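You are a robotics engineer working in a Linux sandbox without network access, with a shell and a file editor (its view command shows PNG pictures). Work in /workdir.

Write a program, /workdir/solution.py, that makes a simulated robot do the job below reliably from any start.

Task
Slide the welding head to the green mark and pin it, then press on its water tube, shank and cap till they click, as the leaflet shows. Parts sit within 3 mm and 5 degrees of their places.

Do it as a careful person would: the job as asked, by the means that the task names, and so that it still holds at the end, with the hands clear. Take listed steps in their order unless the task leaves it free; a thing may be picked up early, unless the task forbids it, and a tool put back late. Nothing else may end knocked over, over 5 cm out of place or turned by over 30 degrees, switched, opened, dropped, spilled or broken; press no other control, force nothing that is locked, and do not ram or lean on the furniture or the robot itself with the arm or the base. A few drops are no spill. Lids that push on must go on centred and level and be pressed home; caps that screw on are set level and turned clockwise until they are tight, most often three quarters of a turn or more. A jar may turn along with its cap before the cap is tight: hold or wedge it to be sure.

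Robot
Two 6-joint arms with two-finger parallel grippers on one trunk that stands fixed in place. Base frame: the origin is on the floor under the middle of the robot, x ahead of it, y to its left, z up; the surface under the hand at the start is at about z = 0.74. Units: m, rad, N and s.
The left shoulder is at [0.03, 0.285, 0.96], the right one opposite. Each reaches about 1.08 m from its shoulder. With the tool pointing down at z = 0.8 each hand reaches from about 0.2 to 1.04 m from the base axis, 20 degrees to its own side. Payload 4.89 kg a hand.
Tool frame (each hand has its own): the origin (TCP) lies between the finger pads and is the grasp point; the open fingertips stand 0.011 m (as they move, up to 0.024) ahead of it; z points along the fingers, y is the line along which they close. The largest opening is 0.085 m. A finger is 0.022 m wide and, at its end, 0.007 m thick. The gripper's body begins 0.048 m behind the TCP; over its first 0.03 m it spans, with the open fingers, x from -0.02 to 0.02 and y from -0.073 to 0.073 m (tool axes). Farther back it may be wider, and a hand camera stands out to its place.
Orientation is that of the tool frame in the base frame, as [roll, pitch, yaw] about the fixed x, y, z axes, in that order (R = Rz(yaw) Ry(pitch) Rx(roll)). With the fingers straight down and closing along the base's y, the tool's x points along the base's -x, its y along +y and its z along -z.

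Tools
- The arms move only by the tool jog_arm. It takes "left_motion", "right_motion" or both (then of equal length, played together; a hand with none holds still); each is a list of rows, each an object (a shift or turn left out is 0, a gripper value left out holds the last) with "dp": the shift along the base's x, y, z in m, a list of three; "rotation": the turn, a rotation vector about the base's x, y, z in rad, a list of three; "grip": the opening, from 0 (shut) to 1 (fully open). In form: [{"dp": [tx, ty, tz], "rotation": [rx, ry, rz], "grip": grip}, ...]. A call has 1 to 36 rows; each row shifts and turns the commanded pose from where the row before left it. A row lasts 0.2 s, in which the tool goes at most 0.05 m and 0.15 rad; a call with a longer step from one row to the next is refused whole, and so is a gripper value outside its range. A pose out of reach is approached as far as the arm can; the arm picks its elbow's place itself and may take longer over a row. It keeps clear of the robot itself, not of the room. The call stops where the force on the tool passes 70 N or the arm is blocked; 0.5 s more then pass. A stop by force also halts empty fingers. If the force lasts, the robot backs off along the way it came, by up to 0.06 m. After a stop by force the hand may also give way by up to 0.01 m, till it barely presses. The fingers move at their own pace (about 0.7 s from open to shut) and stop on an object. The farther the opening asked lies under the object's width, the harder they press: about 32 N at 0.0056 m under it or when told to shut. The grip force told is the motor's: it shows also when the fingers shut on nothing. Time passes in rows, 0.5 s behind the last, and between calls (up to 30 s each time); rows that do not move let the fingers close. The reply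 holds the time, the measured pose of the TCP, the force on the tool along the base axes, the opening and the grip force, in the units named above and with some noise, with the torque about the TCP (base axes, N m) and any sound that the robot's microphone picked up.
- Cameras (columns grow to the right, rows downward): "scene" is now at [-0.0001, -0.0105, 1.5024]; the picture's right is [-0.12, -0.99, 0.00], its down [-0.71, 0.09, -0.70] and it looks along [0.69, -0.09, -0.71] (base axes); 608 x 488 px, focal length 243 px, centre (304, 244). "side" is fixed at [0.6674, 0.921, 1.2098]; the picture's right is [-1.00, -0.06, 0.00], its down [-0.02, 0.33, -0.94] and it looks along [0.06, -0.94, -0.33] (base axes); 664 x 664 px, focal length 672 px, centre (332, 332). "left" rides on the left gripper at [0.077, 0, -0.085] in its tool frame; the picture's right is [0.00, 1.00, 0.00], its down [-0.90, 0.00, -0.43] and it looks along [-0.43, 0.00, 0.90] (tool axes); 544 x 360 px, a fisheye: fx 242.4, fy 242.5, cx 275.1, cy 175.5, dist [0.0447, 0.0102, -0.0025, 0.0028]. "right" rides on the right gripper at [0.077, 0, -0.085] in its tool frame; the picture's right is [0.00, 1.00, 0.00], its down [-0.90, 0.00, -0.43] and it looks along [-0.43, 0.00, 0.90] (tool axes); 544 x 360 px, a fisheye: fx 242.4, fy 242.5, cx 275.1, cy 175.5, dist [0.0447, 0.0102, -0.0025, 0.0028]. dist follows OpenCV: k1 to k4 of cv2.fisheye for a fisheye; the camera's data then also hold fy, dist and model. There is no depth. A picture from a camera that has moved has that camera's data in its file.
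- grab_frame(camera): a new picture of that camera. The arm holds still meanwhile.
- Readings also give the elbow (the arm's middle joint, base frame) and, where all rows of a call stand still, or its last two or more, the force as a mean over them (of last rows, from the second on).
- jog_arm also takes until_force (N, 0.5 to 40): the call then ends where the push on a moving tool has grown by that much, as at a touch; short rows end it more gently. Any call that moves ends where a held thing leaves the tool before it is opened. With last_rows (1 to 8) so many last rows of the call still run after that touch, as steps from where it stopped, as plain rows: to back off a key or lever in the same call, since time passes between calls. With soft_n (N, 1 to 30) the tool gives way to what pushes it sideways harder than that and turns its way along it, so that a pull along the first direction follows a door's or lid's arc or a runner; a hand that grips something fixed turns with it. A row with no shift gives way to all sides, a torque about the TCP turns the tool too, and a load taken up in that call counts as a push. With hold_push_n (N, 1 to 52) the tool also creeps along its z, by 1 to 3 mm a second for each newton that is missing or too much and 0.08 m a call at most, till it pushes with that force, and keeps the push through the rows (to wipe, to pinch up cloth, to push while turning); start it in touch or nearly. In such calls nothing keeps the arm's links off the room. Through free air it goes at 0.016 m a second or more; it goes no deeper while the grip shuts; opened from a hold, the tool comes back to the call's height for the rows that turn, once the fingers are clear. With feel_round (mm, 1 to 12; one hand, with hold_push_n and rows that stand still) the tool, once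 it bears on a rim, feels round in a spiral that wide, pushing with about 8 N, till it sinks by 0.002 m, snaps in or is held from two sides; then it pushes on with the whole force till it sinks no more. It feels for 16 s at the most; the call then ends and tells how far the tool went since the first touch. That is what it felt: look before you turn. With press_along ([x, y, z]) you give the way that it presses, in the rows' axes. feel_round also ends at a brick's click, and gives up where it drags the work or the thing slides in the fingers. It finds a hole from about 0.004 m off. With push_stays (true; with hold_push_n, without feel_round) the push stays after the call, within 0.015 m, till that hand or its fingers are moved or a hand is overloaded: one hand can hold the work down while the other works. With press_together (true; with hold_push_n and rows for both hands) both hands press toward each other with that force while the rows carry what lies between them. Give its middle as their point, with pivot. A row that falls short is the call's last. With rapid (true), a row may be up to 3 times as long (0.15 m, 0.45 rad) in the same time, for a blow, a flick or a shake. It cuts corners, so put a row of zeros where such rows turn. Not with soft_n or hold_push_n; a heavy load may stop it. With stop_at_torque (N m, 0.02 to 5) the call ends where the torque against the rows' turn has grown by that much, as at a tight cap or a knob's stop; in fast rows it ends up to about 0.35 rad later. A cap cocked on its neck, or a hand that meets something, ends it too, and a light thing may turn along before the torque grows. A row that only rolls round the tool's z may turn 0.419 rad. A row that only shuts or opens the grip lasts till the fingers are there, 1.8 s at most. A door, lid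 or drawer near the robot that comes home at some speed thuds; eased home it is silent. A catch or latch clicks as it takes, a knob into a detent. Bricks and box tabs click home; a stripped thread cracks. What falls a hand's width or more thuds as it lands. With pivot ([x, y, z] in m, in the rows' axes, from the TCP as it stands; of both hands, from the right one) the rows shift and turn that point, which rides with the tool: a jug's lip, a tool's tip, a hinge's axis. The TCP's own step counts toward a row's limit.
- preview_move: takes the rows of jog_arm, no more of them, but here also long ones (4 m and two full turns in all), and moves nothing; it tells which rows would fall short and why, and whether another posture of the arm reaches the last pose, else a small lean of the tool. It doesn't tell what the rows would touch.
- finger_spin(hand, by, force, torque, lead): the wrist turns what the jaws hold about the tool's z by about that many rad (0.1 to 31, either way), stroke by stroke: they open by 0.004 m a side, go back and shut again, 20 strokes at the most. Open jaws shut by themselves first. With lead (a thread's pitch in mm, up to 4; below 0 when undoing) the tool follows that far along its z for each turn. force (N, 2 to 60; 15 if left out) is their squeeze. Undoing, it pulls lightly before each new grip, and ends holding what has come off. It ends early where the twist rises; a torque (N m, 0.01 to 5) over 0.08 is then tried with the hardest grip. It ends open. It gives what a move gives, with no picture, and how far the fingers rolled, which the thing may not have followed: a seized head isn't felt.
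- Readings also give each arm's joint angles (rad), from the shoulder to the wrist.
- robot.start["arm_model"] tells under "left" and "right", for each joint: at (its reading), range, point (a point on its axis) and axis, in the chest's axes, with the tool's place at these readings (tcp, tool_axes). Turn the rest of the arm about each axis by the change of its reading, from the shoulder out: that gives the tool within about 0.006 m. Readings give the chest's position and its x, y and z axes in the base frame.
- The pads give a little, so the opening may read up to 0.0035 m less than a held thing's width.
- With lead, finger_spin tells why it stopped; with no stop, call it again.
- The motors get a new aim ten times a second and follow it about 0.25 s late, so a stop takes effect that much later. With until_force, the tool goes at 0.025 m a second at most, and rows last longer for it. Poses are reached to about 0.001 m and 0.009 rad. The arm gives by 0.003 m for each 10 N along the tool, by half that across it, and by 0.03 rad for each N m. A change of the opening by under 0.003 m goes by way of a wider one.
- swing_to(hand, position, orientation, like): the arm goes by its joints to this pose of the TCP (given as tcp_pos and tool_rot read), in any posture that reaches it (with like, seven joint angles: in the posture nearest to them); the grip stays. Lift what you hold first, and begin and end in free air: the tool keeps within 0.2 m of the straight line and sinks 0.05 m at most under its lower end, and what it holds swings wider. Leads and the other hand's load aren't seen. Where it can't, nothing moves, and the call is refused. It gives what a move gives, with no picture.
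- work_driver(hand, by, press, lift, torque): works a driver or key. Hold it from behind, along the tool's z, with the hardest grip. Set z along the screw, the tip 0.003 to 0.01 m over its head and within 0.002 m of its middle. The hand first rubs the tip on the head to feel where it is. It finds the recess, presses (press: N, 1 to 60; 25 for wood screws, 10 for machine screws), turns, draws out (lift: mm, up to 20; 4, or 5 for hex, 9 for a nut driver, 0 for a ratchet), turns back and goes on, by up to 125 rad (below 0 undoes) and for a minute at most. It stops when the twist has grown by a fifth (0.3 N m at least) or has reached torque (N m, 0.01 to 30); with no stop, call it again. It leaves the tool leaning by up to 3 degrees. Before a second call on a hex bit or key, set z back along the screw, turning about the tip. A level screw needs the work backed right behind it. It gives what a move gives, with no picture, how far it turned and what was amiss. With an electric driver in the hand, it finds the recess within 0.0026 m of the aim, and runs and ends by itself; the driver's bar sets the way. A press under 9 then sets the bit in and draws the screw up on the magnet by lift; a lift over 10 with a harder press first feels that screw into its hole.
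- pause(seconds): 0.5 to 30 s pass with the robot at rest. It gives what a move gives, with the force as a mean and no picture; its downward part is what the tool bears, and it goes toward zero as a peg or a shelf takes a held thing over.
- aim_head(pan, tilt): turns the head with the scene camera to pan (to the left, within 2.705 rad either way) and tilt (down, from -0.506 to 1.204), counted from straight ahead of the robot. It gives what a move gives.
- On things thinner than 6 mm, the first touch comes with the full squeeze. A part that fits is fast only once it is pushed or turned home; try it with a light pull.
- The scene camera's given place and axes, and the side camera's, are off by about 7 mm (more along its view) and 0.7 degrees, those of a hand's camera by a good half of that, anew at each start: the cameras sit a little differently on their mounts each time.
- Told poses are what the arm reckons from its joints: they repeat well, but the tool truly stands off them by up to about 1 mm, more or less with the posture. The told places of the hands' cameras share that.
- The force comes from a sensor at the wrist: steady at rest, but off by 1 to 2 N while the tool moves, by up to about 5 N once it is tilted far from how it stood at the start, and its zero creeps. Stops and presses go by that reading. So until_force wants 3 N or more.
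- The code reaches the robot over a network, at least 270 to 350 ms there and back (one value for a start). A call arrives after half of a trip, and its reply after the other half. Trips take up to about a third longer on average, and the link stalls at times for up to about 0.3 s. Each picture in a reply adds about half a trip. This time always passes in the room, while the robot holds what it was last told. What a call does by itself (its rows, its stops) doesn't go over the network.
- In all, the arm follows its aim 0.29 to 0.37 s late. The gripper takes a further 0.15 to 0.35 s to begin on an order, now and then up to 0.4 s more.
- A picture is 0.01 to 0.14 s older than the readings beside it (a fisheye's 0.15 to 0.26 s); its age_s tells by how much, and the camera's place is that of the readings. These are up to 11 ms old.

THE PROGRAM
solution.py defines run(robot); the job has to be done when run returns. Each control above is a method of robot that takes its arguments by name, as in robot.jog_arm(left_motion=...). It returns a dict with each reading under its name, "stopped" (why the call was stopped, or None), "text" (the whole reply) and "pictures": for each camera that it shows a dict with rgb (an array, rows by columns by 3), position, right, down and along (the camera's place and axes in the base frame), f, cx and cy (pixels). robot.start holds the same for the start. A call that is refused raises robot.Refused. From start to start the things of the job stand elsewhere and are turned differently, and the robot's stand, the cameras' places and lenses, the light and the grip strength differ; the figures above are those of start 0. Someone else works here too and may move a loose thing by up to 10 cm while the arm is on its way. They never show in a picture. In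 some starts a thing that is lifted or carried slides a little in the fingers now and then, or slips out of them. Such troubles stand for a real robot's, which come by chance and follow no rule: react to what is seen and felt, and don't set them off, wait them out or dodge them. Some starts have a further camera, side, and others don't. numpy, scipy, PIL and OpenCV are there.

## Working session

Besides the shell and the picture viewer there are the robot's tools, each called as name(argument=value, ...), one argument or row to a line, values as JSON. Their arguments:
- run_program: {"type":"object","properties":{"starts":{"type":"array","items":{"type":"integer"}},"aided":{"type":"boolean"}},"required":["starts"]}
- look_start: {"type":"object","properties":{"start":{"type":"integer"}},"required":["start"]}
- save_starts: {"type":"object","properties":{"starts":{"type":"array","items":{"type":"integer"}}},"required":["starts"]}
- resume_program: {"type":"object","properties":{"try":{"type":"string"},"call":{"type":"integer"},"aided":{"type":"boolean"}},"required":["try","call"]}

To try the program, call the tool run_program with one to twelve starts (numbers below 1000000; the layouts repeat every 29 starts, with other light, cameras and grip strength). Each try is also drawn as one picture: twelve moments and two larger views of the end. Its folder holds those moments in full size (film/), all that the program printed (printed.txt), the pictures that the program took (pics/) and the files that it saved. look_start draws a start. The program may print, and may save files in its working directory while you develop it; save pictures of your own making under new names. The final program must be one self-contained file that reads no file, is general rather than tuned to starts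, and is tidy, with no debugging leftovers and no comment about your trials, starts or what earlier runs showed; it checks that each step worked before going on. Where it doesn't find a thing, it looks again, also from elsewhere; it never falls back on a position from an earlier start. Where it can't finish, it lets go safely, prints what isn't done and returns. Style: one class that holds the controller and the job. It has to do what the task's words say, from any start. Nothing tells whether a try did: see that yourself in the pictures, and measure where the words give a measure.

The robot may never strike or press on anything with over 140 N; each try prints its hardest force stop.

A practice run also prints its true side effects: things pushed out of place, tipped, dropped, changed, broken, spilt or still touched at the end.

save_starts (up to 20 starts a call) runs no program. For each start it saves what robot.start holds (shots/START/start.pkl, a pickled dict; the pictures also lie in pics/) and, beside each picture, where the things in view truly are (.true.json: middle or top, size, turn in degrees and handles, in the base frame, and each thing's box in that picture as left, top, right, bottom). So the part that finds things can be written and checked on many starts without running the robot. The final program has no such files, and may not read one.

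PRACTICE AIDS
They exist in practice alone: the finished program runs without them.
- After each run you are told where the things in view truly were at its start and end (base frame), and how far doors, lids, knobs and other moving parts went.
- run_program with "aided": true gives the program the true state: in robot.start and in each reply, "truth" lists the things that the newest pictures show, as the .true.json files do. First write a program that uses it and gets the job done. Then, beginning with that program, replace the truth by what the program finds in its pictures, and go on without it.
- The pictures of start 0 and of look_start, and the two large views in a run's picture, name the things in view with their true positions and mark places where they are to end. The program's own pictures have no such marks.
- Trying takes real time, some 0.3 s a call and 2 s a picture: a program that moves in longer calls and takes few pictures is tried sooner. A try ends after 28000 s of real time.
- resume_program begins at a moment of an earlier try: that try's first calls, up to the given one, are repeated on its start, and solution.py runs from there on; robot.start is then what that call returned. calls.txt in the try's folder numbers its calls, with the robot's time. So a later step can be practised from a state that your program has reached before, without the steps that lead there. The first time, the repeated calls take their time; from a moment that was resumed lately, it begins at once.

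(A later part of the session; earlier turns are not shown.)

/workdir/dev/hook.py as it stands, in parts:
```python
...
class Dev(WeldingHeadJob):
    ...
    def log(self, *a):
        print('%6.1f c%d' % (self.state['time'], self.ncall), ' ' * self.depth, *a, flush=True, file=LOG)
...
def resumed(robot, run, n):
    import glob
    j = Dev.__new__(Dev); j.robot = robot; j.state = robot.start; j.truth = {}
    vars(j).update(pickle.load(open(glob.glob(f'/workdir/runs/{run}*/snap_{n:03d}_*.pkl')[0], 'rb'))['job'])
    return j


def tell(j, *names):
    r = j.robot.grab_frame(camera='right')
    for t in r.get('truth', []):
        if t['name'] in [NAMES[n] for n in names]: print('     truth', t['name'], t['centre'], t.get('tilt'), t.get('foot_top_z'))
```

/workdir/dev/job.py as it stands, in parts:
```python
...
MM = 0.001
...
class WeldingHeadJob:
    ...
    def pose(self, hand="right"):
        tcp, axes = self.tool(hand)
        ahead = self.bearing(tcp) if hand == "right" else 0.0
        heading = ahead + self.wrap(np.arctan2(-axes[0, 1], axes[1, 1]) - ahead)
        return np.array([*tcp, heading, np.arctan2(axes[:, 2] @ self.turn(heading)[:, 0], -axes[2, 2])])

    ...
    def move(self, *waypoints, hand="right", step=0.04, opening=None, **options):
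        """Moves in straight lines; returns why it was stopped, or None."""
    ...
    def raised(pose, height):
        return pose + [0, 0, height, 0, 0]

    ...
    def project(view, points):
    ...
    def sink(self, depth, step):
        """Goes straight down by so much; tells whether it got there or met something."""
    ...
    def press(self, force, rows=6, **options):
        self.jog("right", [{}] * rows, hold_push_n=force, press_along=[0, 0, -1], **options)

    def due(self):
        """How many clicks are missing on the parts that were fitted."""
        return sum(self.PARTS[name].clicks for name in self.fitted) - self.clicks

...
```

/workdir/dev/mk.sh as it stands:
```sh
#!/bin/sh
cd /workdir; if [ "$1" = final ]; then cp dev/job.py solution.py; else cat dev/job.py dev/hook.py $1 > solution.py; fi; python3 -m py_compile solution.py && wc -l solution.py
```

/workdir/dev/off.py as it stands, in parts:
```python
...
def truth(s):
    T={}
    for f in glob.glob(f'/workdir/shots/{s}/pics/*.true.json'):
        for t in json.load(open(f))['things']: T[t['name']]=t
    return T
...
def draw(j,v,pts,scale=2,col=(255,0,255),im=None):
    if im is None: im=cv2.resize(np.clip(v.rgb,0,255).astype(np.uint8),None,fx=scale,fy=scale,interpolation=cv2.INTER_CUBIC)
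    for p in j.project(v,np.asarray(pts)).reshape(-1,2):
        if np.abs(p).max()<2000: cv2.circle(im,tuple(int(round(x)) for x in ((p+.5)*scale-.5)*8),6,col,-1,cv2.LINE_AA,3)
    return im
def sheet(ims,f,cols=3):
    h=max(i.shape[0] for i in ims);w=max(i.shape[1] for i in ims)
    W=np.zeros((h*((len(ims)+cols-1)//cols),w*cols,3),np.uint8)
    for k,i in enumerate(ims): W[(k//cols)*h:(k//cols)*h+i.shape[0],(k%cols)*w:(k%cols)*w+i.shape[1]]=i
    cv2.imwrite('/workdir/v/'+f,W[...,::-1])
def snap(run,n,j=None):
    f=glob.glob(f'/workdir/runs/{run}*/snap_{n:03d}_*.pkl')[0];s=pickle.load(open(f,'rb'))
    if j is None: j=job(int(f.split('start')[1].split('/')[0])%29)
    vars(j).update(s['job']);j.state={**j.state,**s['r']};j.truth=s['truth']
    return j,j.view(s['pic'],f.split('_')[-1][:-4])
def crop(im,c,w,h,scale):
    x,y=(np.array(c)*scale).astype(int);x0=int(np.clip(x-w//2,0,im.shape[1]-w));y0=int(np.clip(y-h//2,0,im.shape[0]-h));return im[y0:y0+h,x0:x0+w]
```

run_program(
  starts=[5,6,9,10,11,12],
  aided=true,
)

```text
start 5: the program ran to its end; ended at 401 s after 189 calls; force stops 0; side effects: none; picture: runs/020_start5/film.png
truly, at the start (base frame, m): locking pin middle [0.746, -0.186, 0.765], turned -178.0 degrees; brass water tube middle [0.595, -0.176, 0.78], turned -108.0 degrees; copper shank middle [0.909, -0.189, 0.788], turned 33.0 degrees; copper tip cap middle [0.724, -0.242, 0.75], turned 9.0 degrees; welding head middle [0.765, 0.074, 0.792], slid to 0.0 (shut 0.0, open 0.05); grey parts holder middle [0.595, -0.176, 0.752], turned -108.0 degrees
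truly, at the end (base frame, m): locking pin middle [0.743, -0.095, 0.776], turned 178.0 degrees; brass water tube middle [0.752, -0.053, 0.829], turned -73.0 degrees; copper shank middle [0.909, -0.189, 0.788], turned 33.0 degrees; copper tip cap middle [0.724, -0.242, 0.75], turned 9.0 degrees; grey parts holder middle [0.595, -0.176, 0.752], turned -108.0 degrees
truly, parts that move: welding head slides from 0 (shut) to 50 (open) mm: 0 at the start, 0 to 50.2 on the way, 50.2 at the end
Stopped: the tube would not go home. Not done: tube, shank, cap.

start 6: the program ran to its end; ended at 1121 s after 481 calls; force stops 0; side effects: none; picture: runs/020_start6/film.png
truly, at the start (base frame, m): locking pin middle [0.559, -0.164, 0.765], turned -2.0 degrees; brass water tube middle [0.69, -0.206, 0.78], turned -86.0 degrees; copper shank middle [0.82, -0.14, 0.788], turned 18.0 degrees; copper tip cap middle [0.682, -0.32, 0.75], turned -82.0 degrees; welding head middle [0.665, 0.174, 0.792], slid to 0.0 (shut 0.0, open 0.05)
truly, at the end (base frame, m): locking pin middle [0.643, 0.005, 0.776], turned -35.0 degrees; brass water tube middle [0.466, -0.106, 0.743], turned -22.0 degrees; copper shank middle [0.82, -0.14, 0.788], turned 18.0 degrees; copper tip cap middle [0.682, -0.32, 0.75], turned -82.0 degrees; grey parts holder middle [0.69, -0.206, 0.752], turned -86.0 degrees
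truly, parts that move: welding head slides from 0 (shut) to 50 (open) mm: 0 at the start, 0 to 51 on the way, 50.2 at the end
Stopped: the tube would not go home. Not done: tube, shank, cap.

start 9: the program ran to its end; ended at 314 s after 145 calls; force stops 0; side effects: none; picture: runs/020_start9/film.png
truly, at the start (base frame, m): locking pin middle [0.821, -0.241, 0.765], turned 17.0 degrees; brass water tube middle [0.642, -0.146, 0.78], turned -61.0 degrees; copper shank middle [0.849, -0.187, 0.788], turned -150.0 degrees; copper tip cap middle [0.642, -0.298, 0.75], turned 92.0 degrees; welding head middle [0.765, 0.125, 0.792], slid to 0.0 (shut 0.0, open 0.05); grey parts holder middle [0.642, -0.146, 0.752], turned -61.0 degrees
truly, at the end (base frame, m): locking pin middle [0.743, -0.045, 0.776], turned 49.0 degrees; brass water tube middle [0.778, -0.002, 0.829], turned -81.0 degrees; copper shank middle [0.849, -0.187, 0.788], turned -150.0 degrees; copper tip cap middle [0.642, -0.298, 0.75], turned 92.0 degrees; grey parts holder middle [0.642, -0.146, 0.752], turned -62.0 degrees
truly, parts that move: welding head slides from 0 (shut) to 50 (open) mm: 0 at the start, 0 to 51.5 on the way, 50 at the end
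Stopped: the tube was not found. Not done: tube, shank, cap.

start 10: the program ran to its end; ended at 334 s after 154 calls; force stops 0; side effects: none; picture: runs/020_start10/film.png
truly, at the start (base frame, m): locking pin middle [0.811, -0.054, 0.773], turned 140.0 degrees; brass water tube middle [0.674, -0.191, 0.78], turned -61.0 degrees; copper shank middle [0.834, -0.161, 0.788], turned -156.0 degrees; copper tip cap middle [0.692, -0.316, 0.75], turned -81.0 degrees; grey parts holder middle [0.674, -0.191, 0.752], turned -61.0 degrees; welding head middle [0.765, 0.174, 0.792], slid to 0.0 (shut 0.0, open 0.05)
truly, at the end (base frame, m): locking pin middle [0.743, 0.005, 0.776], turned 163.0 degrees; brass water tube middle [0.75, 0.05, 0.83], turned -21.0 degrees; copper shank middle [0.876, -0.206, 0.753], turned -120.0 degrees; copper tip cap middle [0.692, -0.316, 0.75], turned -81.0 degrees; grey parts holder middle [0.674, -0.191, 0.752], turned -61.0 degrees
truly, parts that move: welding head slides from 0 (shut) to 50 (open) mm: 0 at the start, 0 to 50.2 on the way, 50.2 at the end
Stopped: the tube was not found. Not done: tube, shank, cap.

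start 11: the program ran to its end; ended at 546 s after 236 calls; force stops 0; side effects: none; picture: runs/020_start11/film.png
truly, at the start (base frame, m): locking pin middle [0.945, -0.191, 0.765], turned 9.0 degrees; brass water tube middle [0.763, -0.279, 0.78], turned -111.0 degrees; copper shank middle [1.073, -0.157, 0.788], turned 81.0 degrees; copper tip cap middle [0.896, -0.234, 0.75], turned -118.0 degrees; grey parts holder middle [0.763, -0.279, 0.752], turned -111.0 degrees; welding head middle [0.815, 0.074, 0.792], slid to 0.0 (shut 0.0, open 0.05)
truly, at the end (base frame, m): locking pin middle [0.793, -0.095, 0.776], turned -25.0 degrees; brass water tube middle [0.815, -0.05, 0.834], turned -171.0 degrees; copper shank middle [1.068, -0.072, 0.755], turned 80.0 degrees; copper tip cap middle [0.896, -0.234, 0.75], turned -118.0 degrees; grey parts holder middle [0.763, -0.279, 0.752], turned -111.0 degrees
truly, parts that move: welding head slides from 0 (shut) to 50 (open) mm: 0 at the start, -1 to 50.6 on the way, 49.7 at the end
Stopped: there is no room to take the shank. Not done: shank, cap.

start 12: the program ran to its end; ended at 361 s after 178 calls; force stops 0; side effects: none; picture: runs/020_start12/film.png
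truly, at the start (base frame, m): locking pin middle [0.662, -0.222, 0.765], turned -139.0 degrees; brass water tube middle [0.849, -0.209, 0.78], turned -73.0 degrees; copper shank middle [0.99, -0.164, 0.788], turned -11.0 degrees; copper tip cap middle [0.66, 0.006, 0.75], turned -18.0 degrees; welding head middle [0.815, 0.174, 0.792], slid to 0.0 (shut 0.0, open 0.05)
truly, at the end (base frame, m): locking pin middle [0.793, 0.005, 0.776], turned -112.0 degrees; brass water tube middle [0.815, 0.05, 0.834], turned -67.0 degrees; copper shank middle [0.815, 0.05, 0.85], turned -61.0 degrees; copper tip cap middle [0.815, 0.05, 0.899], turned -54.0 degrees
truly, parts that move: welding head slides from 0 (shut) to 50 (open) mm: 0 at the start, -0.4 to 50.5 on the way, 49.9 at the end
Done: the head is pinned at the mark, and tube, shank and cap have clicked home.
```

```bash
cd /workdir/dev; cat > seg.sh <<'E'
#!/bin/sh
# seg.sh run from to
awk -v a=$2 -v b=$3 '$1>=a && $1<=b' /workdir/runs/$1/log.txt | sed -e 's/np.float64//g; s/array//g; s/np.True_/T/; s/, cpu [0-9.]*//; s/  */ /g; s/the right tool went since the first touch/went/; s/stopped in row [0-9]* : //; s/it sank and bears again, or is held from two sides/SANK/; s/ holder \[.*\]//; s/brass water //; s/locking //; s/copper tip //; s/copper //; s/until_force/uf/; s/hold_push_n/push/' | grep -v -e "measure_slide \[\] -> (True" -e "fit_in_hand" | cut -c1-${W:-190}
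E
chmod +x seg.sh; ./seg.sh 020_start9 120 330 | grep -v "inspect.*False"
```

```text
 125.5 c57 seen_on_seat ['pin'] -> 0.0015 (pic 17)
 125.5 c57 fit_part ['pin'] -> True (pic 17)
 133.6 c62 inspect ['tube'] -> (True, 'tube [ 0.642 -0.147 0.78 ] t0 err [-0.5 -0.8 -0.2] t0 | shank [ 0.848 -0.188 0.788] t0 err [-1.1 -0.7 0.4] t0 | cap [ 0.642 -0.299 0.75 ] t0 err [-0.3 
 133.6 c62 plan_grip ['tube'] -> head 25 lean 20 h 38 open 26 cost 0.4 (pic 19)
 139.2 c64 refresh_grip ['tube'] -> shift [-0. 0.3 -0. ] (pic 20)
 143.8 c66 refresh_grip ['tube'] -> shift [ 0.1 0.1 -0. ] (pic 21)
 150.4 c69 pick ['tube'] -> (True, 0.006, 39.7, ([18.3501, 0. , 59.2862])) (pic 21)
 150.4 c69 SABOTAGE tube row 6 of 11
 153.7 c70 . {} ['heard: thud'] F [0.5, 1.1, 0.7] w 0.0 foot-seat [ 0.5 -95.7 58. ]
 153.7 c70 aim_part [] -> (False, '', ([ 0., 21.])) (pic 21)
 153.7 c70 fit_part ['tube'] -> no (pic 21)
 159.3 c74 inspect ['tube'] -> (True, 'shank [ 0.848 -0.188 0.788] t0 err [-0.8 -0.8 0.1] t0 | cap [ 0.642 -0.299 0.75 ] t0 err [-0.3 -0.6 -0. ] t0 | tube [ 0.71 -0.15 0.742] t90 err [-0.3 -
 169.2 c78 inspect ['tube'] -> (True, 'shank [ 0.848 -0.188 0.788] t0 err [-0.8 -0.8 0.1] t0 | cap [ 0.642 -0.298 0.75 ] t0 err [ 0.2 -0.4 -0.2] t0 | tube [ 0.711 -0.15 0.742] t89 err [ 1.4 
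 169.2 c78 plan_grip ['tube'] -> head 157 lean -29 h 46 open 13 cost 7.8 (pic 25)
 177.5 c81 refresh_grip ['tube'] -> shift [-2.4 -1.3 0. ] (pic 26)
 183.7 c83 refresh_grip ['tube'] -> shift [0.9 0.3 0. ] (pic 27)
 190.0 c86 pick ['tube'] -> (True, 0.006, 40.5, ([32.2996, -0. , 47.1957])) (pic 27)
 197.0 c88 pic 28 true-believed [-1.7 -0.4 0.6] tilt 178 / 0.5
 197.0 c88 measure_slide [] -> (False, [3, 5], ([ 0.7644, -0.0004, 0.7399, 0.0009]), (0.0009)) (pic 28)
 197.0 c88 check_in_hand [] -> (T, ([32.3824, -1.3359, 47.0288]), (60.1), 'true-believed [-1.5 0.9 0.6] tilt 178 / 0.4') (pic 28)
 200.3 c89 aim_part [] -> (True, 'foot-seat [ 0.6 -0.1 41.3]', ([ 0., 61.])) (pic 28)
 212.5 c96 . {'uf': 4} ['TOUCH'] F [2.1, 1.3, 1.9] w 0.006 foot-seat [ 0. -0.4 0.9]
 214.3 c97 . {'uf': 4} ['TOUCH'] F [2.1, 1.4, 1.7] w 0.006 foot-seat [-0. -0.4 1. ]
 216.5 c98 . {'push': 7} [] F [1.7, 0.9, 6.5] w 0.006 foot-seat [-0.1 -0.5 0.9]
 216.5 c98 push_home [] -> (True, 'foot-seat [-0.1 -0.5 0.9]') (pic 28)
 234.4 c107 seen_on_seat ['tube'] -> None (pic 31)
 234.4 c107 fit_part ['tube'] -> no (pic 31)
 307.9 c143 seen_on_seat ['tube'] -> None (pic 48)
```

```bash
cd /workdir/dev; for s in 5 10; do echo "== $s"; ./seg.sh 020_start$s 100 420 | grep -e SABO -e TRUTH -e plan_grip -e "pick " -e push_home -e seen_on -e press_top -e "heard" -e "set_down" -e check_in | head -32 | cut -c1-150; done
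```

```text
== 5
 111.2 c48 push_home [] -> (True, 'foot-seat [0.3 0.3 0.9]') (pic 14)
 119.4 c53 seen_on_seat ['pin'] -> 0.0020000000000000005 (pic 15)
 127.7 c58 plan_grip ['tube'] -> head 24 lean 20 h 38 open 26 cost 0.3 (pic 17)
 144.0 c65 pick ['tube'] -> (True, 0.006, 29.3, ([16.8215, -0. , 59.576 ])) (pic 19)
 144.0 c65 SABOTAGE tube row 6 of 12
 147.5 c66 . {} ['heard: thud'] F [0.0, 0.7, -0.1] w 0.0 foot-seat [ -0.6 -95.3 57.7]
 163.1 c74 plan_grip ['tube'] -> head -147 lean -32 h 46 open 26 cost 3.1 (pic 23)
 186.6 c82 pick ['tube'] -> (True, 0.006, 29.1, ([29.0384, -0. , 46.6902])) (pic 25)
 193.4 c84 check_in_hand [] -> (T, ([29.7901, -1.0772, 46.722 ]), (60.1), 'true-believed [-0.7 0.1 -0.5] tilt 178 / 0.2') (pic 26)
 212.5 c94 push_home [] -> (True, 'foot-seat [-0.1 0.2 0.6]') (pic 26)
 222.1 c99 seen_on_seat ['tube'] -> 0.0005 (pic 27)
 241.3 c105 press_top ['tube'] -> -0.0005174734431325767 (pic 27)
 258.3 c111 press_top ['tube'] -> -0.0009174734431325327 (pic 27)
 275.6 c117 TRUTH moved tube [0.765, -0.05, 0.834] -> [0.752, -0.053, 0.829] 140 -73.0
 275.6 c117 press_top ['tube'] -> -0.0007174734431325547 (pic 27)
 275.6 c117 plan_grip ['tube'] -> head -2 lean 20 h 38 open 26 cost 0.6 (pic 27)
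 288.4 c124 pick ['tube'] -> (False, 0.0121, 0.0, None) (pic 27)
 288.4 c124 plan_grip ['tube'] -> head -2 lean 20 h 38 open 26 cost 0.6 (pic 27)
 300.3 c131 pick ['tube'] -> (False, 0.0121, 0.0, None) (pic 27)
 300.3 c131 plan_grip ['tube'] -> head -2 lean 20 h 38 open 26 cost 0.6 (pic 27)
 312.3 c138 pick ['tube'] -> (False, 0.0121, 0.1, None) (pic 27)
 312.3 c138 plan_grip ['tube'] -> head -2 lean 20 h 38 open 26 cost 0.6 (pic 27)
 324.0 c145 pick ['tube'] -> (False, 0.0121, 0.0, None) (pic 27)
 324.0 c145 plan_grip ['tube'] -> head -2 lean 20 h 38 open 26 cost 0.6 (pic 27)
 335.8 c152 pick ['tube'] -> (False, 0.0121, 0.1, None) (pic 27)
 335.8 c152 plan_grip ['tube'] -> head -2 lean 20 h 38 open 26 cost 0.6 (pic 27)
 347.7 c159 pick ['tube'] -> (False, 0.0121, 0.0, None) (pic 27)
 347.7 c159 plan_grip ['tube'] -> head -2 lean 20 h 38 open 26 cost 0.6 (pic 27)
 359.2 c166 pick ['tube'] -> (False, 0.0121, 0.1, None) (pic 27)
 359.2 c166 plan_grip ['tube'] -> head -2 lean 20 h 38 open 26 cost 0.6 (pic 27)
 371.5 c173 pick ['tube'] -> (False, 0.0121, 0.0, None) (pic 27)
 371.5 c173 plan_grip ['tube'] -> head -2 lean 20 h 38 open 26 cost 0.6 (pic 27)
== 10
 107.4 c46 plan_grip ['pin'] -> head 26 lean 20 h 39 open 43 cost 0.4 (pic 17)
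 123.9 c53 pick ['pin'] -> (True, 0.0227, 23.9, ([19.3897, -0. , 60.4493])) (pic 19)
 126.7 c55 check_in_hand [] -> (T, ([19.5272, -0.6772, 60.6708]), (20.5), 'true-believed [-0.7 0.2 0.7] tilt 1 / 0.5') (pic 20)
 146.3 c65 push_home [] -> (True, 'foot-seat [0.4 0.1 0.2]') (pic 20)
 154.5 c70 seen_on_seat ['pin'] -> 0.0017500000000000003 (pic 21)
 163.0 c75 plan_grip ['tube'] -> head 20 lean 20 h 38 open 26 cost 0.3 (pic 23)
 179.9 c82 pick ['tube'] -> (True, 0.0059, 22.2, ([18.3773, -0. , 59.4431])) (pic 25)
 179.9 c82 SABOTAGE tube row 8 of 12
 183.3 c83 . {} ['heard: thud'] F [-0.5, -0.1, 0.0] w 0.0 foot-seat [ -0.1 -94.3 58. ]
 198.7 c91 plan_grip ['tube'] -> head -137 lean -39 h 54 open 26 cost 2.2 (pic 29)
 222.4 c99 TRUTH moved shank [0.834, -0.161, 0.788] -> [0.84, -0.166, 0.789] 9 -156.0
 222.4 c99 pick ['tube'] -> (True, 0.0056, 22.2, ([35.2097, 0. , 58.7576])) (pic 31)
 229.3 c100 TRUTH moved shank [0.84, -0.166, 0.789] -> [0.876, -0.206, 0.753] 92 -120.0
 229.3 c101 check_in_hand [] -> (T, ([35.008 , -0.2328, 58.9242]), (49.7), 'true-believed [2.8 0.8 0.3] tilt 173 / 0.4') (pic 32)
 248.7 c111 push_home [] -> (True, 'foot-seat [0.2 0.2 0.1]') (pic 32)
 266.2 c120 seen_on_seat ['tube'] -> None (pic 35)
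 328.3 c152 seen_on_seat ['tube'] -> None (pic 50)
```

```bash
cd /workdir/dev; cat > t10.py <<'E'
from off import *
ims=[]
key='brass water tube'
for run,ns in (('020_start9',(24,25,26,27,28,29,30,31)),('020_start5',(22,23,24,25,26,27)),('020_start10',(29,30,31,32))):
    for n in ns:
        j,v=snap(run,n);t=j.truth[key];c=np.array(t['centre'])
        S=int(np.clip(round(np.linalg.norm(c-v.eye)/0.04),3,6))
        im=draw(j,v,np.zeros((0,3)),S);im=crop(im,j.project(v,c),320,440,S).copy()
        cv2.putText(im,'%s %d t%d'%(run[9:],n,t['tilt']),(3,16),0,.55,(255,255,0),1);ims.append(im)
        if n==ns[0]:print(t)
sheet(ims,'a.png',6)
E
python3 t10.py
```

```text
{'name': 'brass water tube', 'centre': [0.71, -0.149, 0.743], 'size': [0.006, 0.006, 0.068], 'yaw': 67.0, 'tilt': 90, 'foot_top_z': [0.74, 0.746]}
{'name': 'brass water tube', 'centre': [0.663, -0.18, 0.743], 'size': [0.006, 0.006, 0.068], 'yaw': 123.0, 'tilt': 90, 'foot_top_z': [0.739, 0.747]}
{'name': 'brass water tube', 'centre': [0.81, -0.165, 0.743], 'size': [0.006, 0.006, 0.068], 'yaw': 132.0, 'tilt': 90, 'foot_top_z': [0.74, 0.746]}
```

View /workdir/v/a.png

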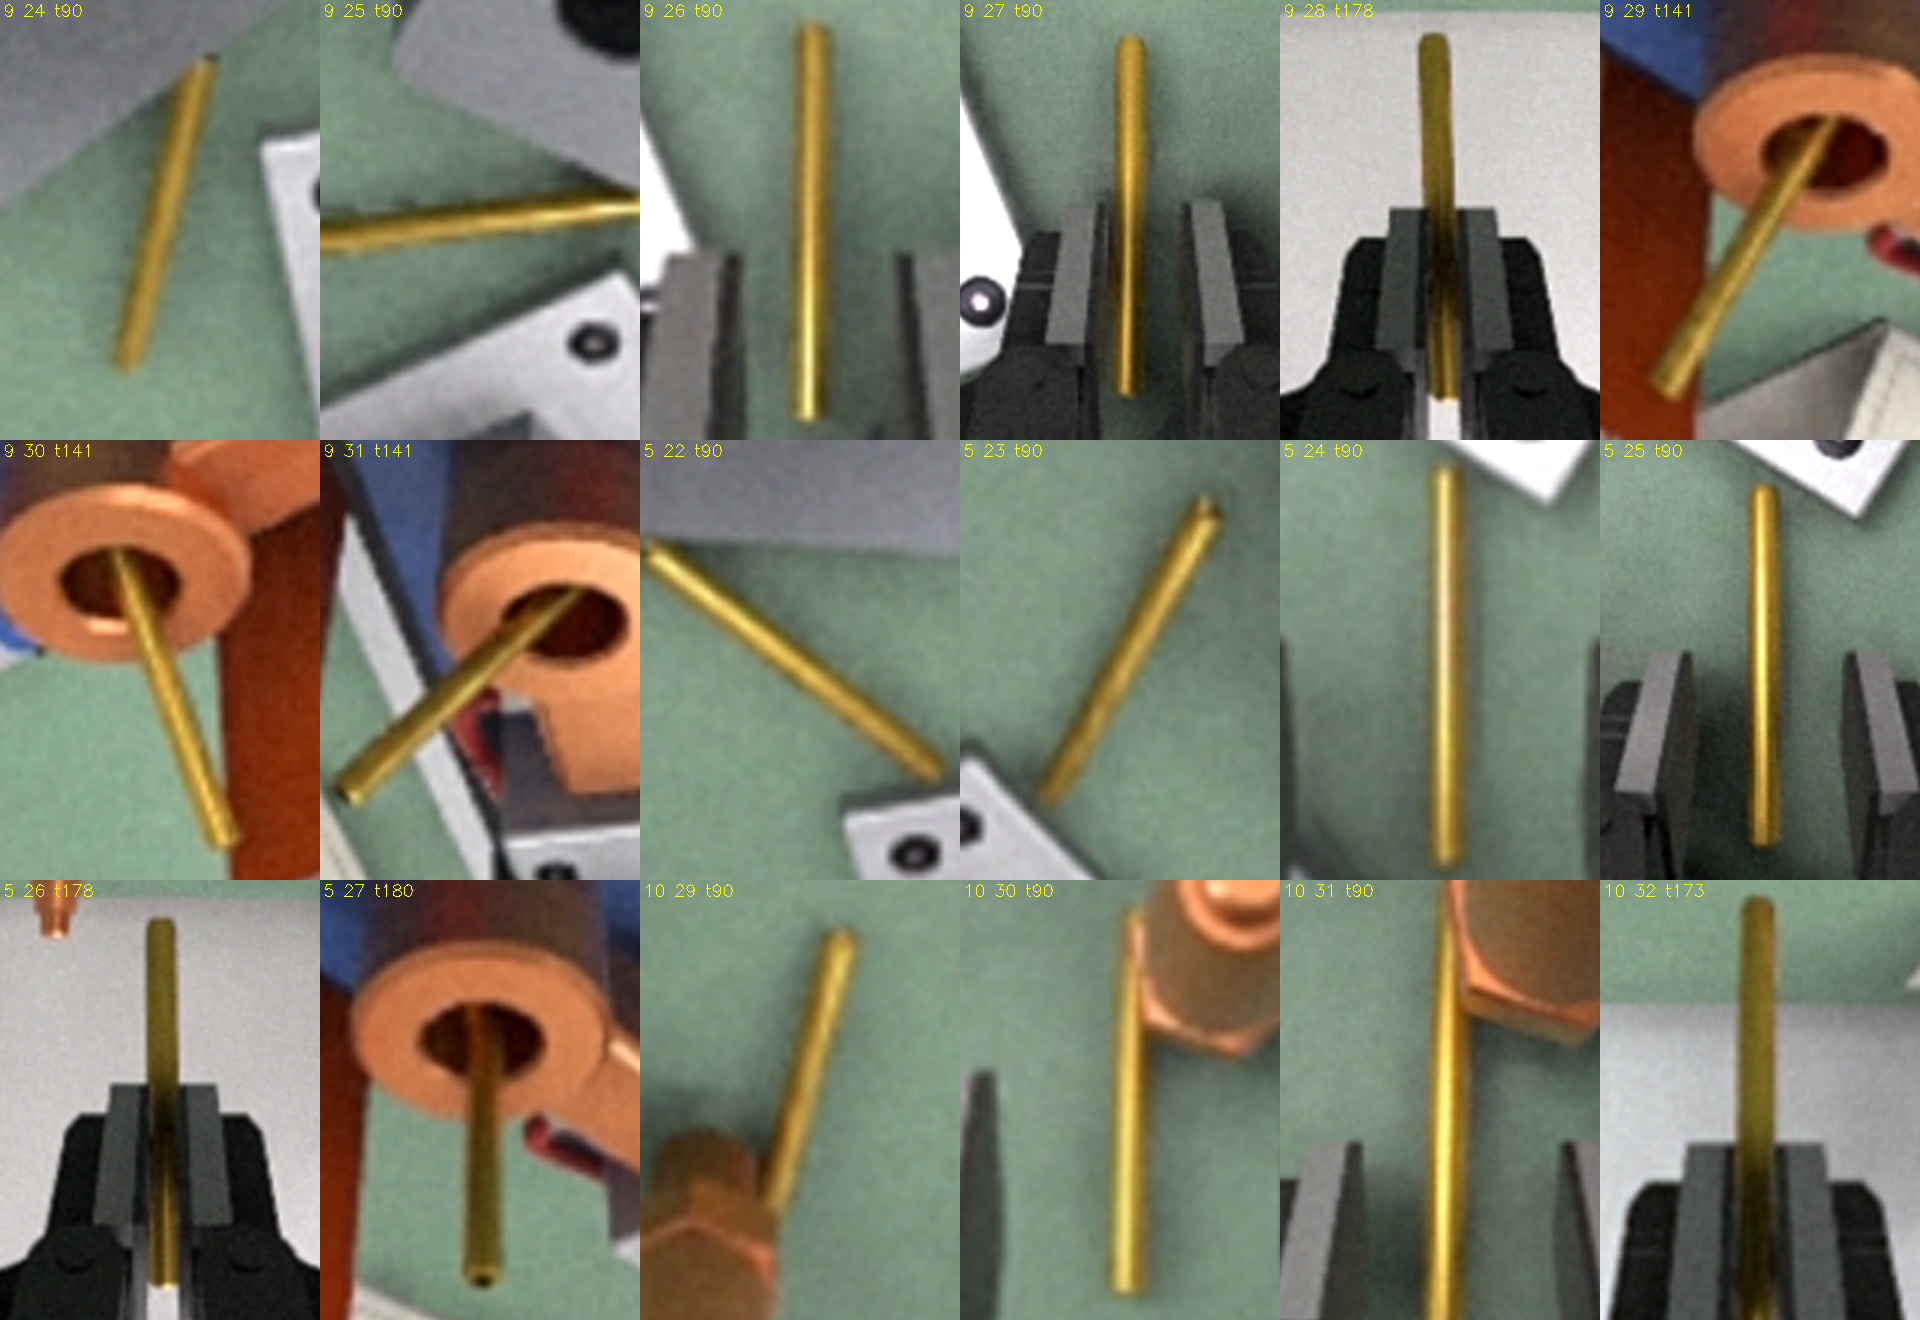

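```bash
cd /workdir/dev; for s in 6 11 12; do echo "== $s"; ./seg.sh 020_start$s 60 600 | grep -e SABO -e TRUTH -e plan_grip -e "pick .*False" -e push_home -e "seen_on.*None" -e press_top -e "heard" -e "set_down" -e "refresh.*None" -e FAILED -e "NO VIEW" -e feel | grep -v -e "heard: snap" -e "push_home.*True" | head -34 | cut -c1-130; done
```

```text
== 6
 71.8 c31 plan_grip ['pin'] -> head 27 lean 20 h 39 open 43 cost 0.4 (pic 12)
 88.4 c38 SABOTAGE pin row 3 of 12
 91.8 c39 . {} ['heard: thud'] F [0.8, 0.3, 0.5] w 0.0 foot-seat [ 0. -50.4 107.1]
 106.8 c47 plan_grip ['pin'] -> head 27 lean 20 h 39 open 43 cost 0.4 (pic 18)
 162.3 c76 plan_grip ['tube'] -> head 19 lean 20 h 38 open 26 cost 0.1 (pic 24)
 178.6 c83 SABOTAGE tube row 6 of 12
 196.0 c92 plan_grip ['tube'] -> head -110 lean -29 h 38 open 13 cost 4.8 (pic 30)
 271.9 c123 press_top ['tube'] -> -0.0005180533922057862 (pic 34)
 294.4 c132 press_top ['tube'] -> -0.0004180533922057972 (pic 34)
 311.6 c138 press_top ['tube'] -> -0.0003180533922058082 (pic 34)
 311.6 c138 plan_grip ['tube'] -> head -2 lean 20 h 38 open 26 cost 0.6 (pic 34)
 375.7 c168 press_top ['tube'] -> -0.0003687738925595152 (pic 36)
 392.9 c174 press_top ['tube'] -> -0.0002687738925595262 (pic 36)
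 410.1 c180 press_top ['tube'] -> -0.0002687738925595262 (pic 36)
 410.1 c180 plan_grip ['tube'] -> head -2 lean 20 h 38 open 26 cost 0.6 (pic 36)
 472.7 c209 press_top ['tube'] -> 4.945143176615652e-05 (pic 38)
 489.8 c215 press_top ['tube'] -> -5.054856823383247e-05 (pic 38)
 506.4 c221 press_top ['tube'] -> -0.00025054856823381044 (pic 38)
 506.4 c221 plan_grip ['tube'] -> head -2 lean 20 h 38 open 26 cost 0.6 (pic 38)
 569.7 c250 press_top ['tube'] -> -0.00010173302815141838 (pic 40)
 591.5 c259 press_top ['tube'] -> -1.7330281514293944e-06 (pic 40)
== 11
 76.6 c33 plan_grip ['pin'] -> head 15 lean 20 h 39 open 43 cost 0.4 (pic 13)
 95.5 c40 SABOTAGE pin row 1 of 13
 121.8 c52 plan_grip ['pin'] -> head 15 lean 20 h 39 open 43 cost 0.4 (pic 20)
 184.2 c83 plan_grip ['tube'] -> head 11 lean 20 h 38 open 26 cost 0.2 (pic 26)
 201.0 c90 SABOTAGE tube row 6 of 11
 204.2 c91 . {} ['heard: thud'] F [-0.3, -1.4, -0.3] w 0.0 foot-seat [ -0.7 -94.9 57.8]
 220.8 c99 plan_grip ['tube'] -> None (pic 32)
 220.8 c99 plan_grip ['tube'] -> head -67 lean 15 h None open 13 cost 5.5 (pic 32)
 261.2 c113 set_down [] -> None (pic 34)
 268.7 c118 plan_grip ['tube'] -> None (pic 36)
 268.7 c118 plan_grip ['tube'] -> head 24 lean 0 h None open 26 cost 0.0 (pic 36)
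 296.7 c127 . {} ['heard: thud', 'the held thing left the tool'] F [0.3, 0.0, 0.0] w 0.0 foot-seat [-230.3 -122.4 -17.3]
 296.7 c127 travel [] -> FAILED [ 0.5648 -0.1985 0.8052 0.9374 0.0208] at [ 0.5644 -0.1982 0.8048 0.9335 0.025 ] (pic 38)
 296.7 c127 set_down [] -> None (pic 38)
 304.9 c132 plan_grip ['tube'] -> head -126 lean -38 h 46 open 26 cost 1.7 (pic 40)
 328.0 c140 travel [] -> FAILED [ 0.7913 -0.1433 0.9127 -0.0014 0.866 ] at [ 0.5603 -0.2112 0.9126 -2.1435 -0.633 ] (pic 42)
 336.5 c144 plan_grip ['tube'] -> head -126 lean -38 h 46 open 26 cost 1.7 (pic 44)
 411.1 c174 press_top ['tube'] -> 0.0008118845733410263 (pic 48)
 428.3 c180 press_top ['tube'] -> 0.0012118845733410932 (pic 48)
 445.4 c186 press_top ['tube'] -> 0.0010118845733411153 (pic 48)
 445.4 c186 plan_grip ['tube'] -> head 6 lean 20 h 46 open 26 cost 0.6 (pic 48)
 497.6 c214 plan_grip ['shank'] -> head 15 lean 40 h 38 open 44 cost 1.0 (pic 52)
 512.9 c221 SABOTAGE shank row 6 of 17
 517.5 c222 . {} ['heard: thud'] F [-0.8, -2.2, 0.0] w 0.0 foot-seat [ 0.2 -95.4 85.9]
 538.5 c234 plan_grip ['shank'] -> None (pic 59)
 538.5 c234 plan_grip ['shank'] -> None (pic 59)
== 12
 70.7 c31 plan_grip ['pin'] -> head 18 lean 20 h 39 open 43 cost 0.4 (pic 12)
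 126.5 c60 plan_grip ['tube'] -> head 15 lean 20 h 38 open 26 cost 0.2 (pic 18)
 141.7 c67 SABOTAGE tube row 4 of 12
 164.7 c79 plan_grip ['tube'] -> head 15 lean 20 h 38 open 26 cost 0.2 (pic 25)
 218.6 c107 plan_grip ['shank'] -> head 15 lean 20 h 38 open 44 cost 0.0 (pic 31)
 233.9 c114 SABOTAGE shank row 11 of 16
 238.1 c115 . {} ['heard: thud'] F [0.3, -0.3, -0.5] w 0.0 foot-seat [ 0.2 -94.5 85.3]
 251.9 c123 plan_grip ['shank'] -> head 22 lean 20 h 38 open 44 cost 0.0 (pic 37)
 309.7 c151 plan_grip ['cap'] -> head 35 lean 20 h 4.5 open 36 cost 0.0 (pic 43)
```

```bash
cd /workdir/dev; W=170 ./seg.sh 020_start11 304 492 | grep -v -e refresh -e inspect
```

```text
 304.9 c132 plan_grip ['tube'] -> head -126 lean -38 h 46 open 26 cost 1.7 (pic 40)
 325.2 c139 pick ['tube'] -> (True, 0.006, 32.8, ([26.4361, 0. , 53.6098])) (pic 42)
 328.0 c140 . {} ['the held thing left the tool'] F [0.4, 0.1, 0.9] w 0.0 foot-seat [-226.1 -118.4 85.2]
 328.0 c140 travel [] -> FAILED [ 0.7913 -0.1433 0.9127 -0.0014 0.866 ] at [ 0.5603 -0.2112 0.9126 -2.1435 -0.633 ] (pic 42)
 328.0 c140 aim_part [] -> (False, '', ([-123., -36.])) (pic 42)
 328.0 c140 fit_part ['tube'] -> no (pic 42)
 336.5 c144 plan_grip ['tube'] -> head -126 lean -38 h 46 open 26 cost 1.7 (pic 44)
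 357.0 c151 pick ['tube'] -> (True, 0.0056, 33.1, ([26.7753, 0. , 52.8844])) (pic 46)
 363.6 c153 pic 47 true-believed [-1.1 -0.2 1.2] tilt 2 / 0.1
 363.6 c153 check_in_hand [] -> (T, ([26.5286, 0.7498, 52.4694]), (50.1), 'true-believed [-1. -1. 0.7] tilt 2 / 0.1') (pic 47)
 366.9 c154 aim_part [] -> (True, 'foot-seat [-0.1 -0.2 41.2]', ([-0., 50.])) (pic 47)
 379.1 c161 . {'uf': 4} ['TOUCH'] F [-0.9, -2.8, 1.5] w 0.0056 foot-seat [-0.4 0.3 0.6]
 380.8 c162 . {'uf': 4} ['TOUCH'] F [-1.1, -3.0, 2.0] w 0.0056 foot-seat [-0.4 0.3 0.6]
 383.1 c163 . {'push': 7} [] F [-0.8, -3.3, 6.1] w 0.0056 foot-seat [-0.1 0.5 0.4]
 383.1 c163 push_home [] -> (True, 'foot-seat [-0.1 0.5 0.4]') (pic 47)
 392.0 c168 seen_on_seat ['tube'] -> 0.0 (pic 48)
 404.2 c171 . {'uf': 4} ['TOUCH'] F [0.2, -0.2, 1.0] w 0.0 
 406.0 c172 . {'uf': 4} ['TOUCH'] F [-0.1, -0.3, 1.2] w 0.0 
 408.6 c173 . {'push': 11} [] F [0.2, -0.5, 11.8] w 0.0 
 411.1 c174 press_top ['tube'] -> 0.0008118845733410263 (pic 48)
 421.4 c177 . {'uf': 4} ['TOUCH'] F [0.2, -0.1, 0.9] w 0.0 
 423.2 c178 . {'uf': 4} ['TOUCH'] F [0.4, 0.0, 1.0] w 0.0 
 425.9 c179 . {'push': 11} [] F [0.1, -0.1, 10.5] w 0.0 
 428.3 c180 press_top ['tube'] -> 0.0012118845733410932 (pic 48)
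 438.6 c183 . {'uf': 4} ['TOUCH'] F [0.2, -0.6, 1.3] w 0.0 
 440.4 c184 . {'uf': 4} ['TOUCH'] F [0.1, -0.2, 1.5] w 0.0 
 443.0 c185 . {'push': 11} [] F [0.1, -0.2, 12.1] w 0.0 
 445.4 c186 press_top ['tube'] -> 0.0010118845733411153 (pic 48)
 445.4 c186 fit_part ['tube'] -> no (pic 48)
 445.4 c186 plan_grip ['tube'] -> head 6 lean 20 h 46 open 26 cost 0.6 (pic 48)
 456.8 c192 pick ['tube'] -> (True, 0.006, 32.9, ([21.2401, 0. , 67.1893])) (pic 48)
 460.0 c194 pic 49 true-believed [-2.3 -0. -0.3] tilt 0 / 0.1
 460.0 c194 check_in_hand [] -> (T, ([22.8691, 0.5731, 67.6956]), (21.1), 'true-believed [-1.5 -0.6 0.7] tilt 0 / 1.1') (pic 49)
 463.9 c195 aim_part [] -> (True, 'foot-seat [ 0.4 0.1 40.7]', ([-0., 21.])) (pic 49)
 475.8 c202 . {'uf': 4} ['heard: snap', 'TOUCH'] F [-0.3, -3.9, 0.7] w 0.006 foot-seat [ 0.5 -0.7 -1. ]
 477.7 c203 . {'uf': 4} ['TOUCH'] F [0.4, -2.4, 1.2] w 0.006 foot-seat [ 0.7 -0.5 -1. ]
 479.9 c204 . {'push': 5} [] F [1.5, -2.1, 5.0] w 0.006 foot-seat [ 0.6 -0.4 -1. ]
 479.9 c204 push_home [] -> (True, 'foot-seat [ 0.6 -0.4 -1. ]') (pic 49)
 489.7 c209 seen_on_seat ['tube'] -> 0.00075 (pic 50)
 489.7 c209 fit_part ['tube'] -> True (pic 50)
```

```bash
cd /workdir/dev; sed -n 158,166p ../runs/020_start11/calls.txt | cut -c1-150; cat > x2.py <<'E'


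def run(robot):
    j = resumed(robot, '020_start11', 47)
    j.log = lambda *a: print(*[str(x)[:150] for x in a])
    base = j.pose()
    j.press(8, 5, feel_round=4); tell(j, 'tube')
    if j.due() >= 0: j.press(7)
    home = j.pose()
    for dx, dy in ((2.5, 0), (-2.5, 0), (0, 2.5), (-3, -2)):
        j.move(j.raised(j.pose(), 0.006), step=0.002)
        j.move(home + [dx * MM, dy * MM, 0.005, 0, 0], step=0.002)
        j.sink(0.008, 0.001)
        print('offset', dx, dy)
        j.press(8, 5, feel_round=4); tell(j, 'tube')
E
./mk.sh dev/x2.py
```

```text
158 371.9 s jog_arm
159 373.1 s jog_arm
160 376.1 s jog_arm
161 379.1 s jog_arm
162 380.8 s jog_arm
163 383.1 s jog_arm
164 385.1 s jog_arm
165 387.1 s jog_arm
166 389.0 s jog_arm
1616 solution.py
```

resume_program(
  try="020_start11",
  call=163,
  aided=true,
)

```text
start 11: the program ran to its end; ended at 498 s after 25 calls; force stops 0; side effects: wh head is still touched; wh tube is still touched; picture: runs/021_start11/film.png
truly, at the start (base frame, m): locking pin middle [0.945, -0.191, 0.765], turned 9.0 degrees; brass water tube middle [0.763, -0.279, 0.78], turned -111.0 degrees; copper shank middle [1.073, -0.157, 0.788], turned 81.0 degrees; copper tip cap middle [0.896, -0.234, 0.75], turned -118.0 degrees; grey parts holder middle [0.763, -0.279, 0.752], turned -111.0 degrees; welding head middle [0.815, 0.074, 0.792], slid to 0.0 (shut 0.0, open 0.05)
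truly, at the end (base frame, m): locking pin middle [0.793, -0.095, 0.776], turned -34.0 degrees; brass water tube middle [0.814, -0.05, 0.836], turned -163.0 degrees; copper shank middle [1.073, -0.157, 0.788], turned 81.0 degrees; copper tip cap middle [0.896, -0.234, 0.75], turned -118.0 degrees; welding head middle [0.815, 0.024, 0.792], slid to 0.0502 (shut 0.0, open 0.05); grey parts holder middle [0.763, -0.279, 0.752], turned -111.0 degrees; leaflet middle [1.09, 0.136, 0.873], turned -100.0 degrees
truly, parts that move: welding head slides from 0 (shut) to 50 (open) mm: 0 at the start, -1 to 51 on the way, 50.2 at the end
. {'hold_push_n': 8, 'feel_round': 4} ['the right tool went since the first touch: [0.0016, 0.0006, -0.0038]'] F [-1.2, -3.7, 7.6] w 0.006 foot-seat [ 1.8 -0.6 -3.7]
     truth brass water tube [0.815, -0.049, 0.835] 5 [0.801, 0.869]
. {'hold_push_n': 7} [] F [-0.7, -3.1, 7.7] w 0.006 foot-seat [ 2.  -0.4 -3.7]
. {'until_force': 4} ['heard: snap', 'stopped in row 9 : TOUCH'] F [-0.9, -2.8, 1.3] w 0.006 foot-seat [ 4.4 -1.6 -4.6]
offset 2.5 0
. {'hold_push_n': 8, 'feel_round': 4} ['the right tool went since the first touch: [-0.003, -0.0017, -0.0009]', 'stopped in row 5 : it sank and bears again, or is held from two sides'] F [-1.6, 1.0, 1.3] w 0.0056 foot-seat [ 1.4 -3.6 -5.4]
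     truth brass water tube [0.815, -0.052, 0.834] 1 [0.8, 0.868]
. {} ['heard: pop'] F [-0.9, -2.9, 0.3] w 0.0056 foot-seat [ 2.  -4.4 -0.1]
. {'until_force': 4} ['stopped in row 9 : TOUCH'] F [-0.7, -2.6, 1.2] w 0.0056 foot-seat [-0.2 -0.7 -4.3]
offset -2.5 0
. {'hold_push_n': 8, 'feel_round': 4} ['the right tool went since the first touch: [0.0009, 0.0026, -0.0037]', 'stopped in row 5 : it sank and bears again, or is held from two sides'] F [-0.4, -3.2, 1.5] w 0.006 foot-seat [ 0.4  1.6 -8.3]
     truth brass water tube [0.814, -0.047, 0.835] 4 [0.8, 0.869]
. {} ['heard: pop'] F [-1.0, -2.7, -0.1] w 0.006 foot-seat [ 0.2  3.  -2.6]
offset 0 2.5
. {'hold_push_n': 8, 'feel_round': 4} ['the right tool went since the first touch: [-0.0005, -0.0008, -0.0007]'] F [0.7, -5.5, 8.7] w 0.0056 foot-seat [ 2.1  2.  -8.4]
     truth brass water tube [0.816, -0.047, 0.835] 3 [0.801, 0.87]
offset -3 -2
. {'hold_push_n': 8, 'feel_round': 4} ['the right tool went since the first touch: [-0.0001, 0.0, 0.0]'] F [-1.1, -3.6, 9.4] w 0.0056 foot-seat [-0.1 -1.6 -8. ]
     truth brass water tube [0.814, -0.05, 0.836] 4 [0.801, 0.87]
```

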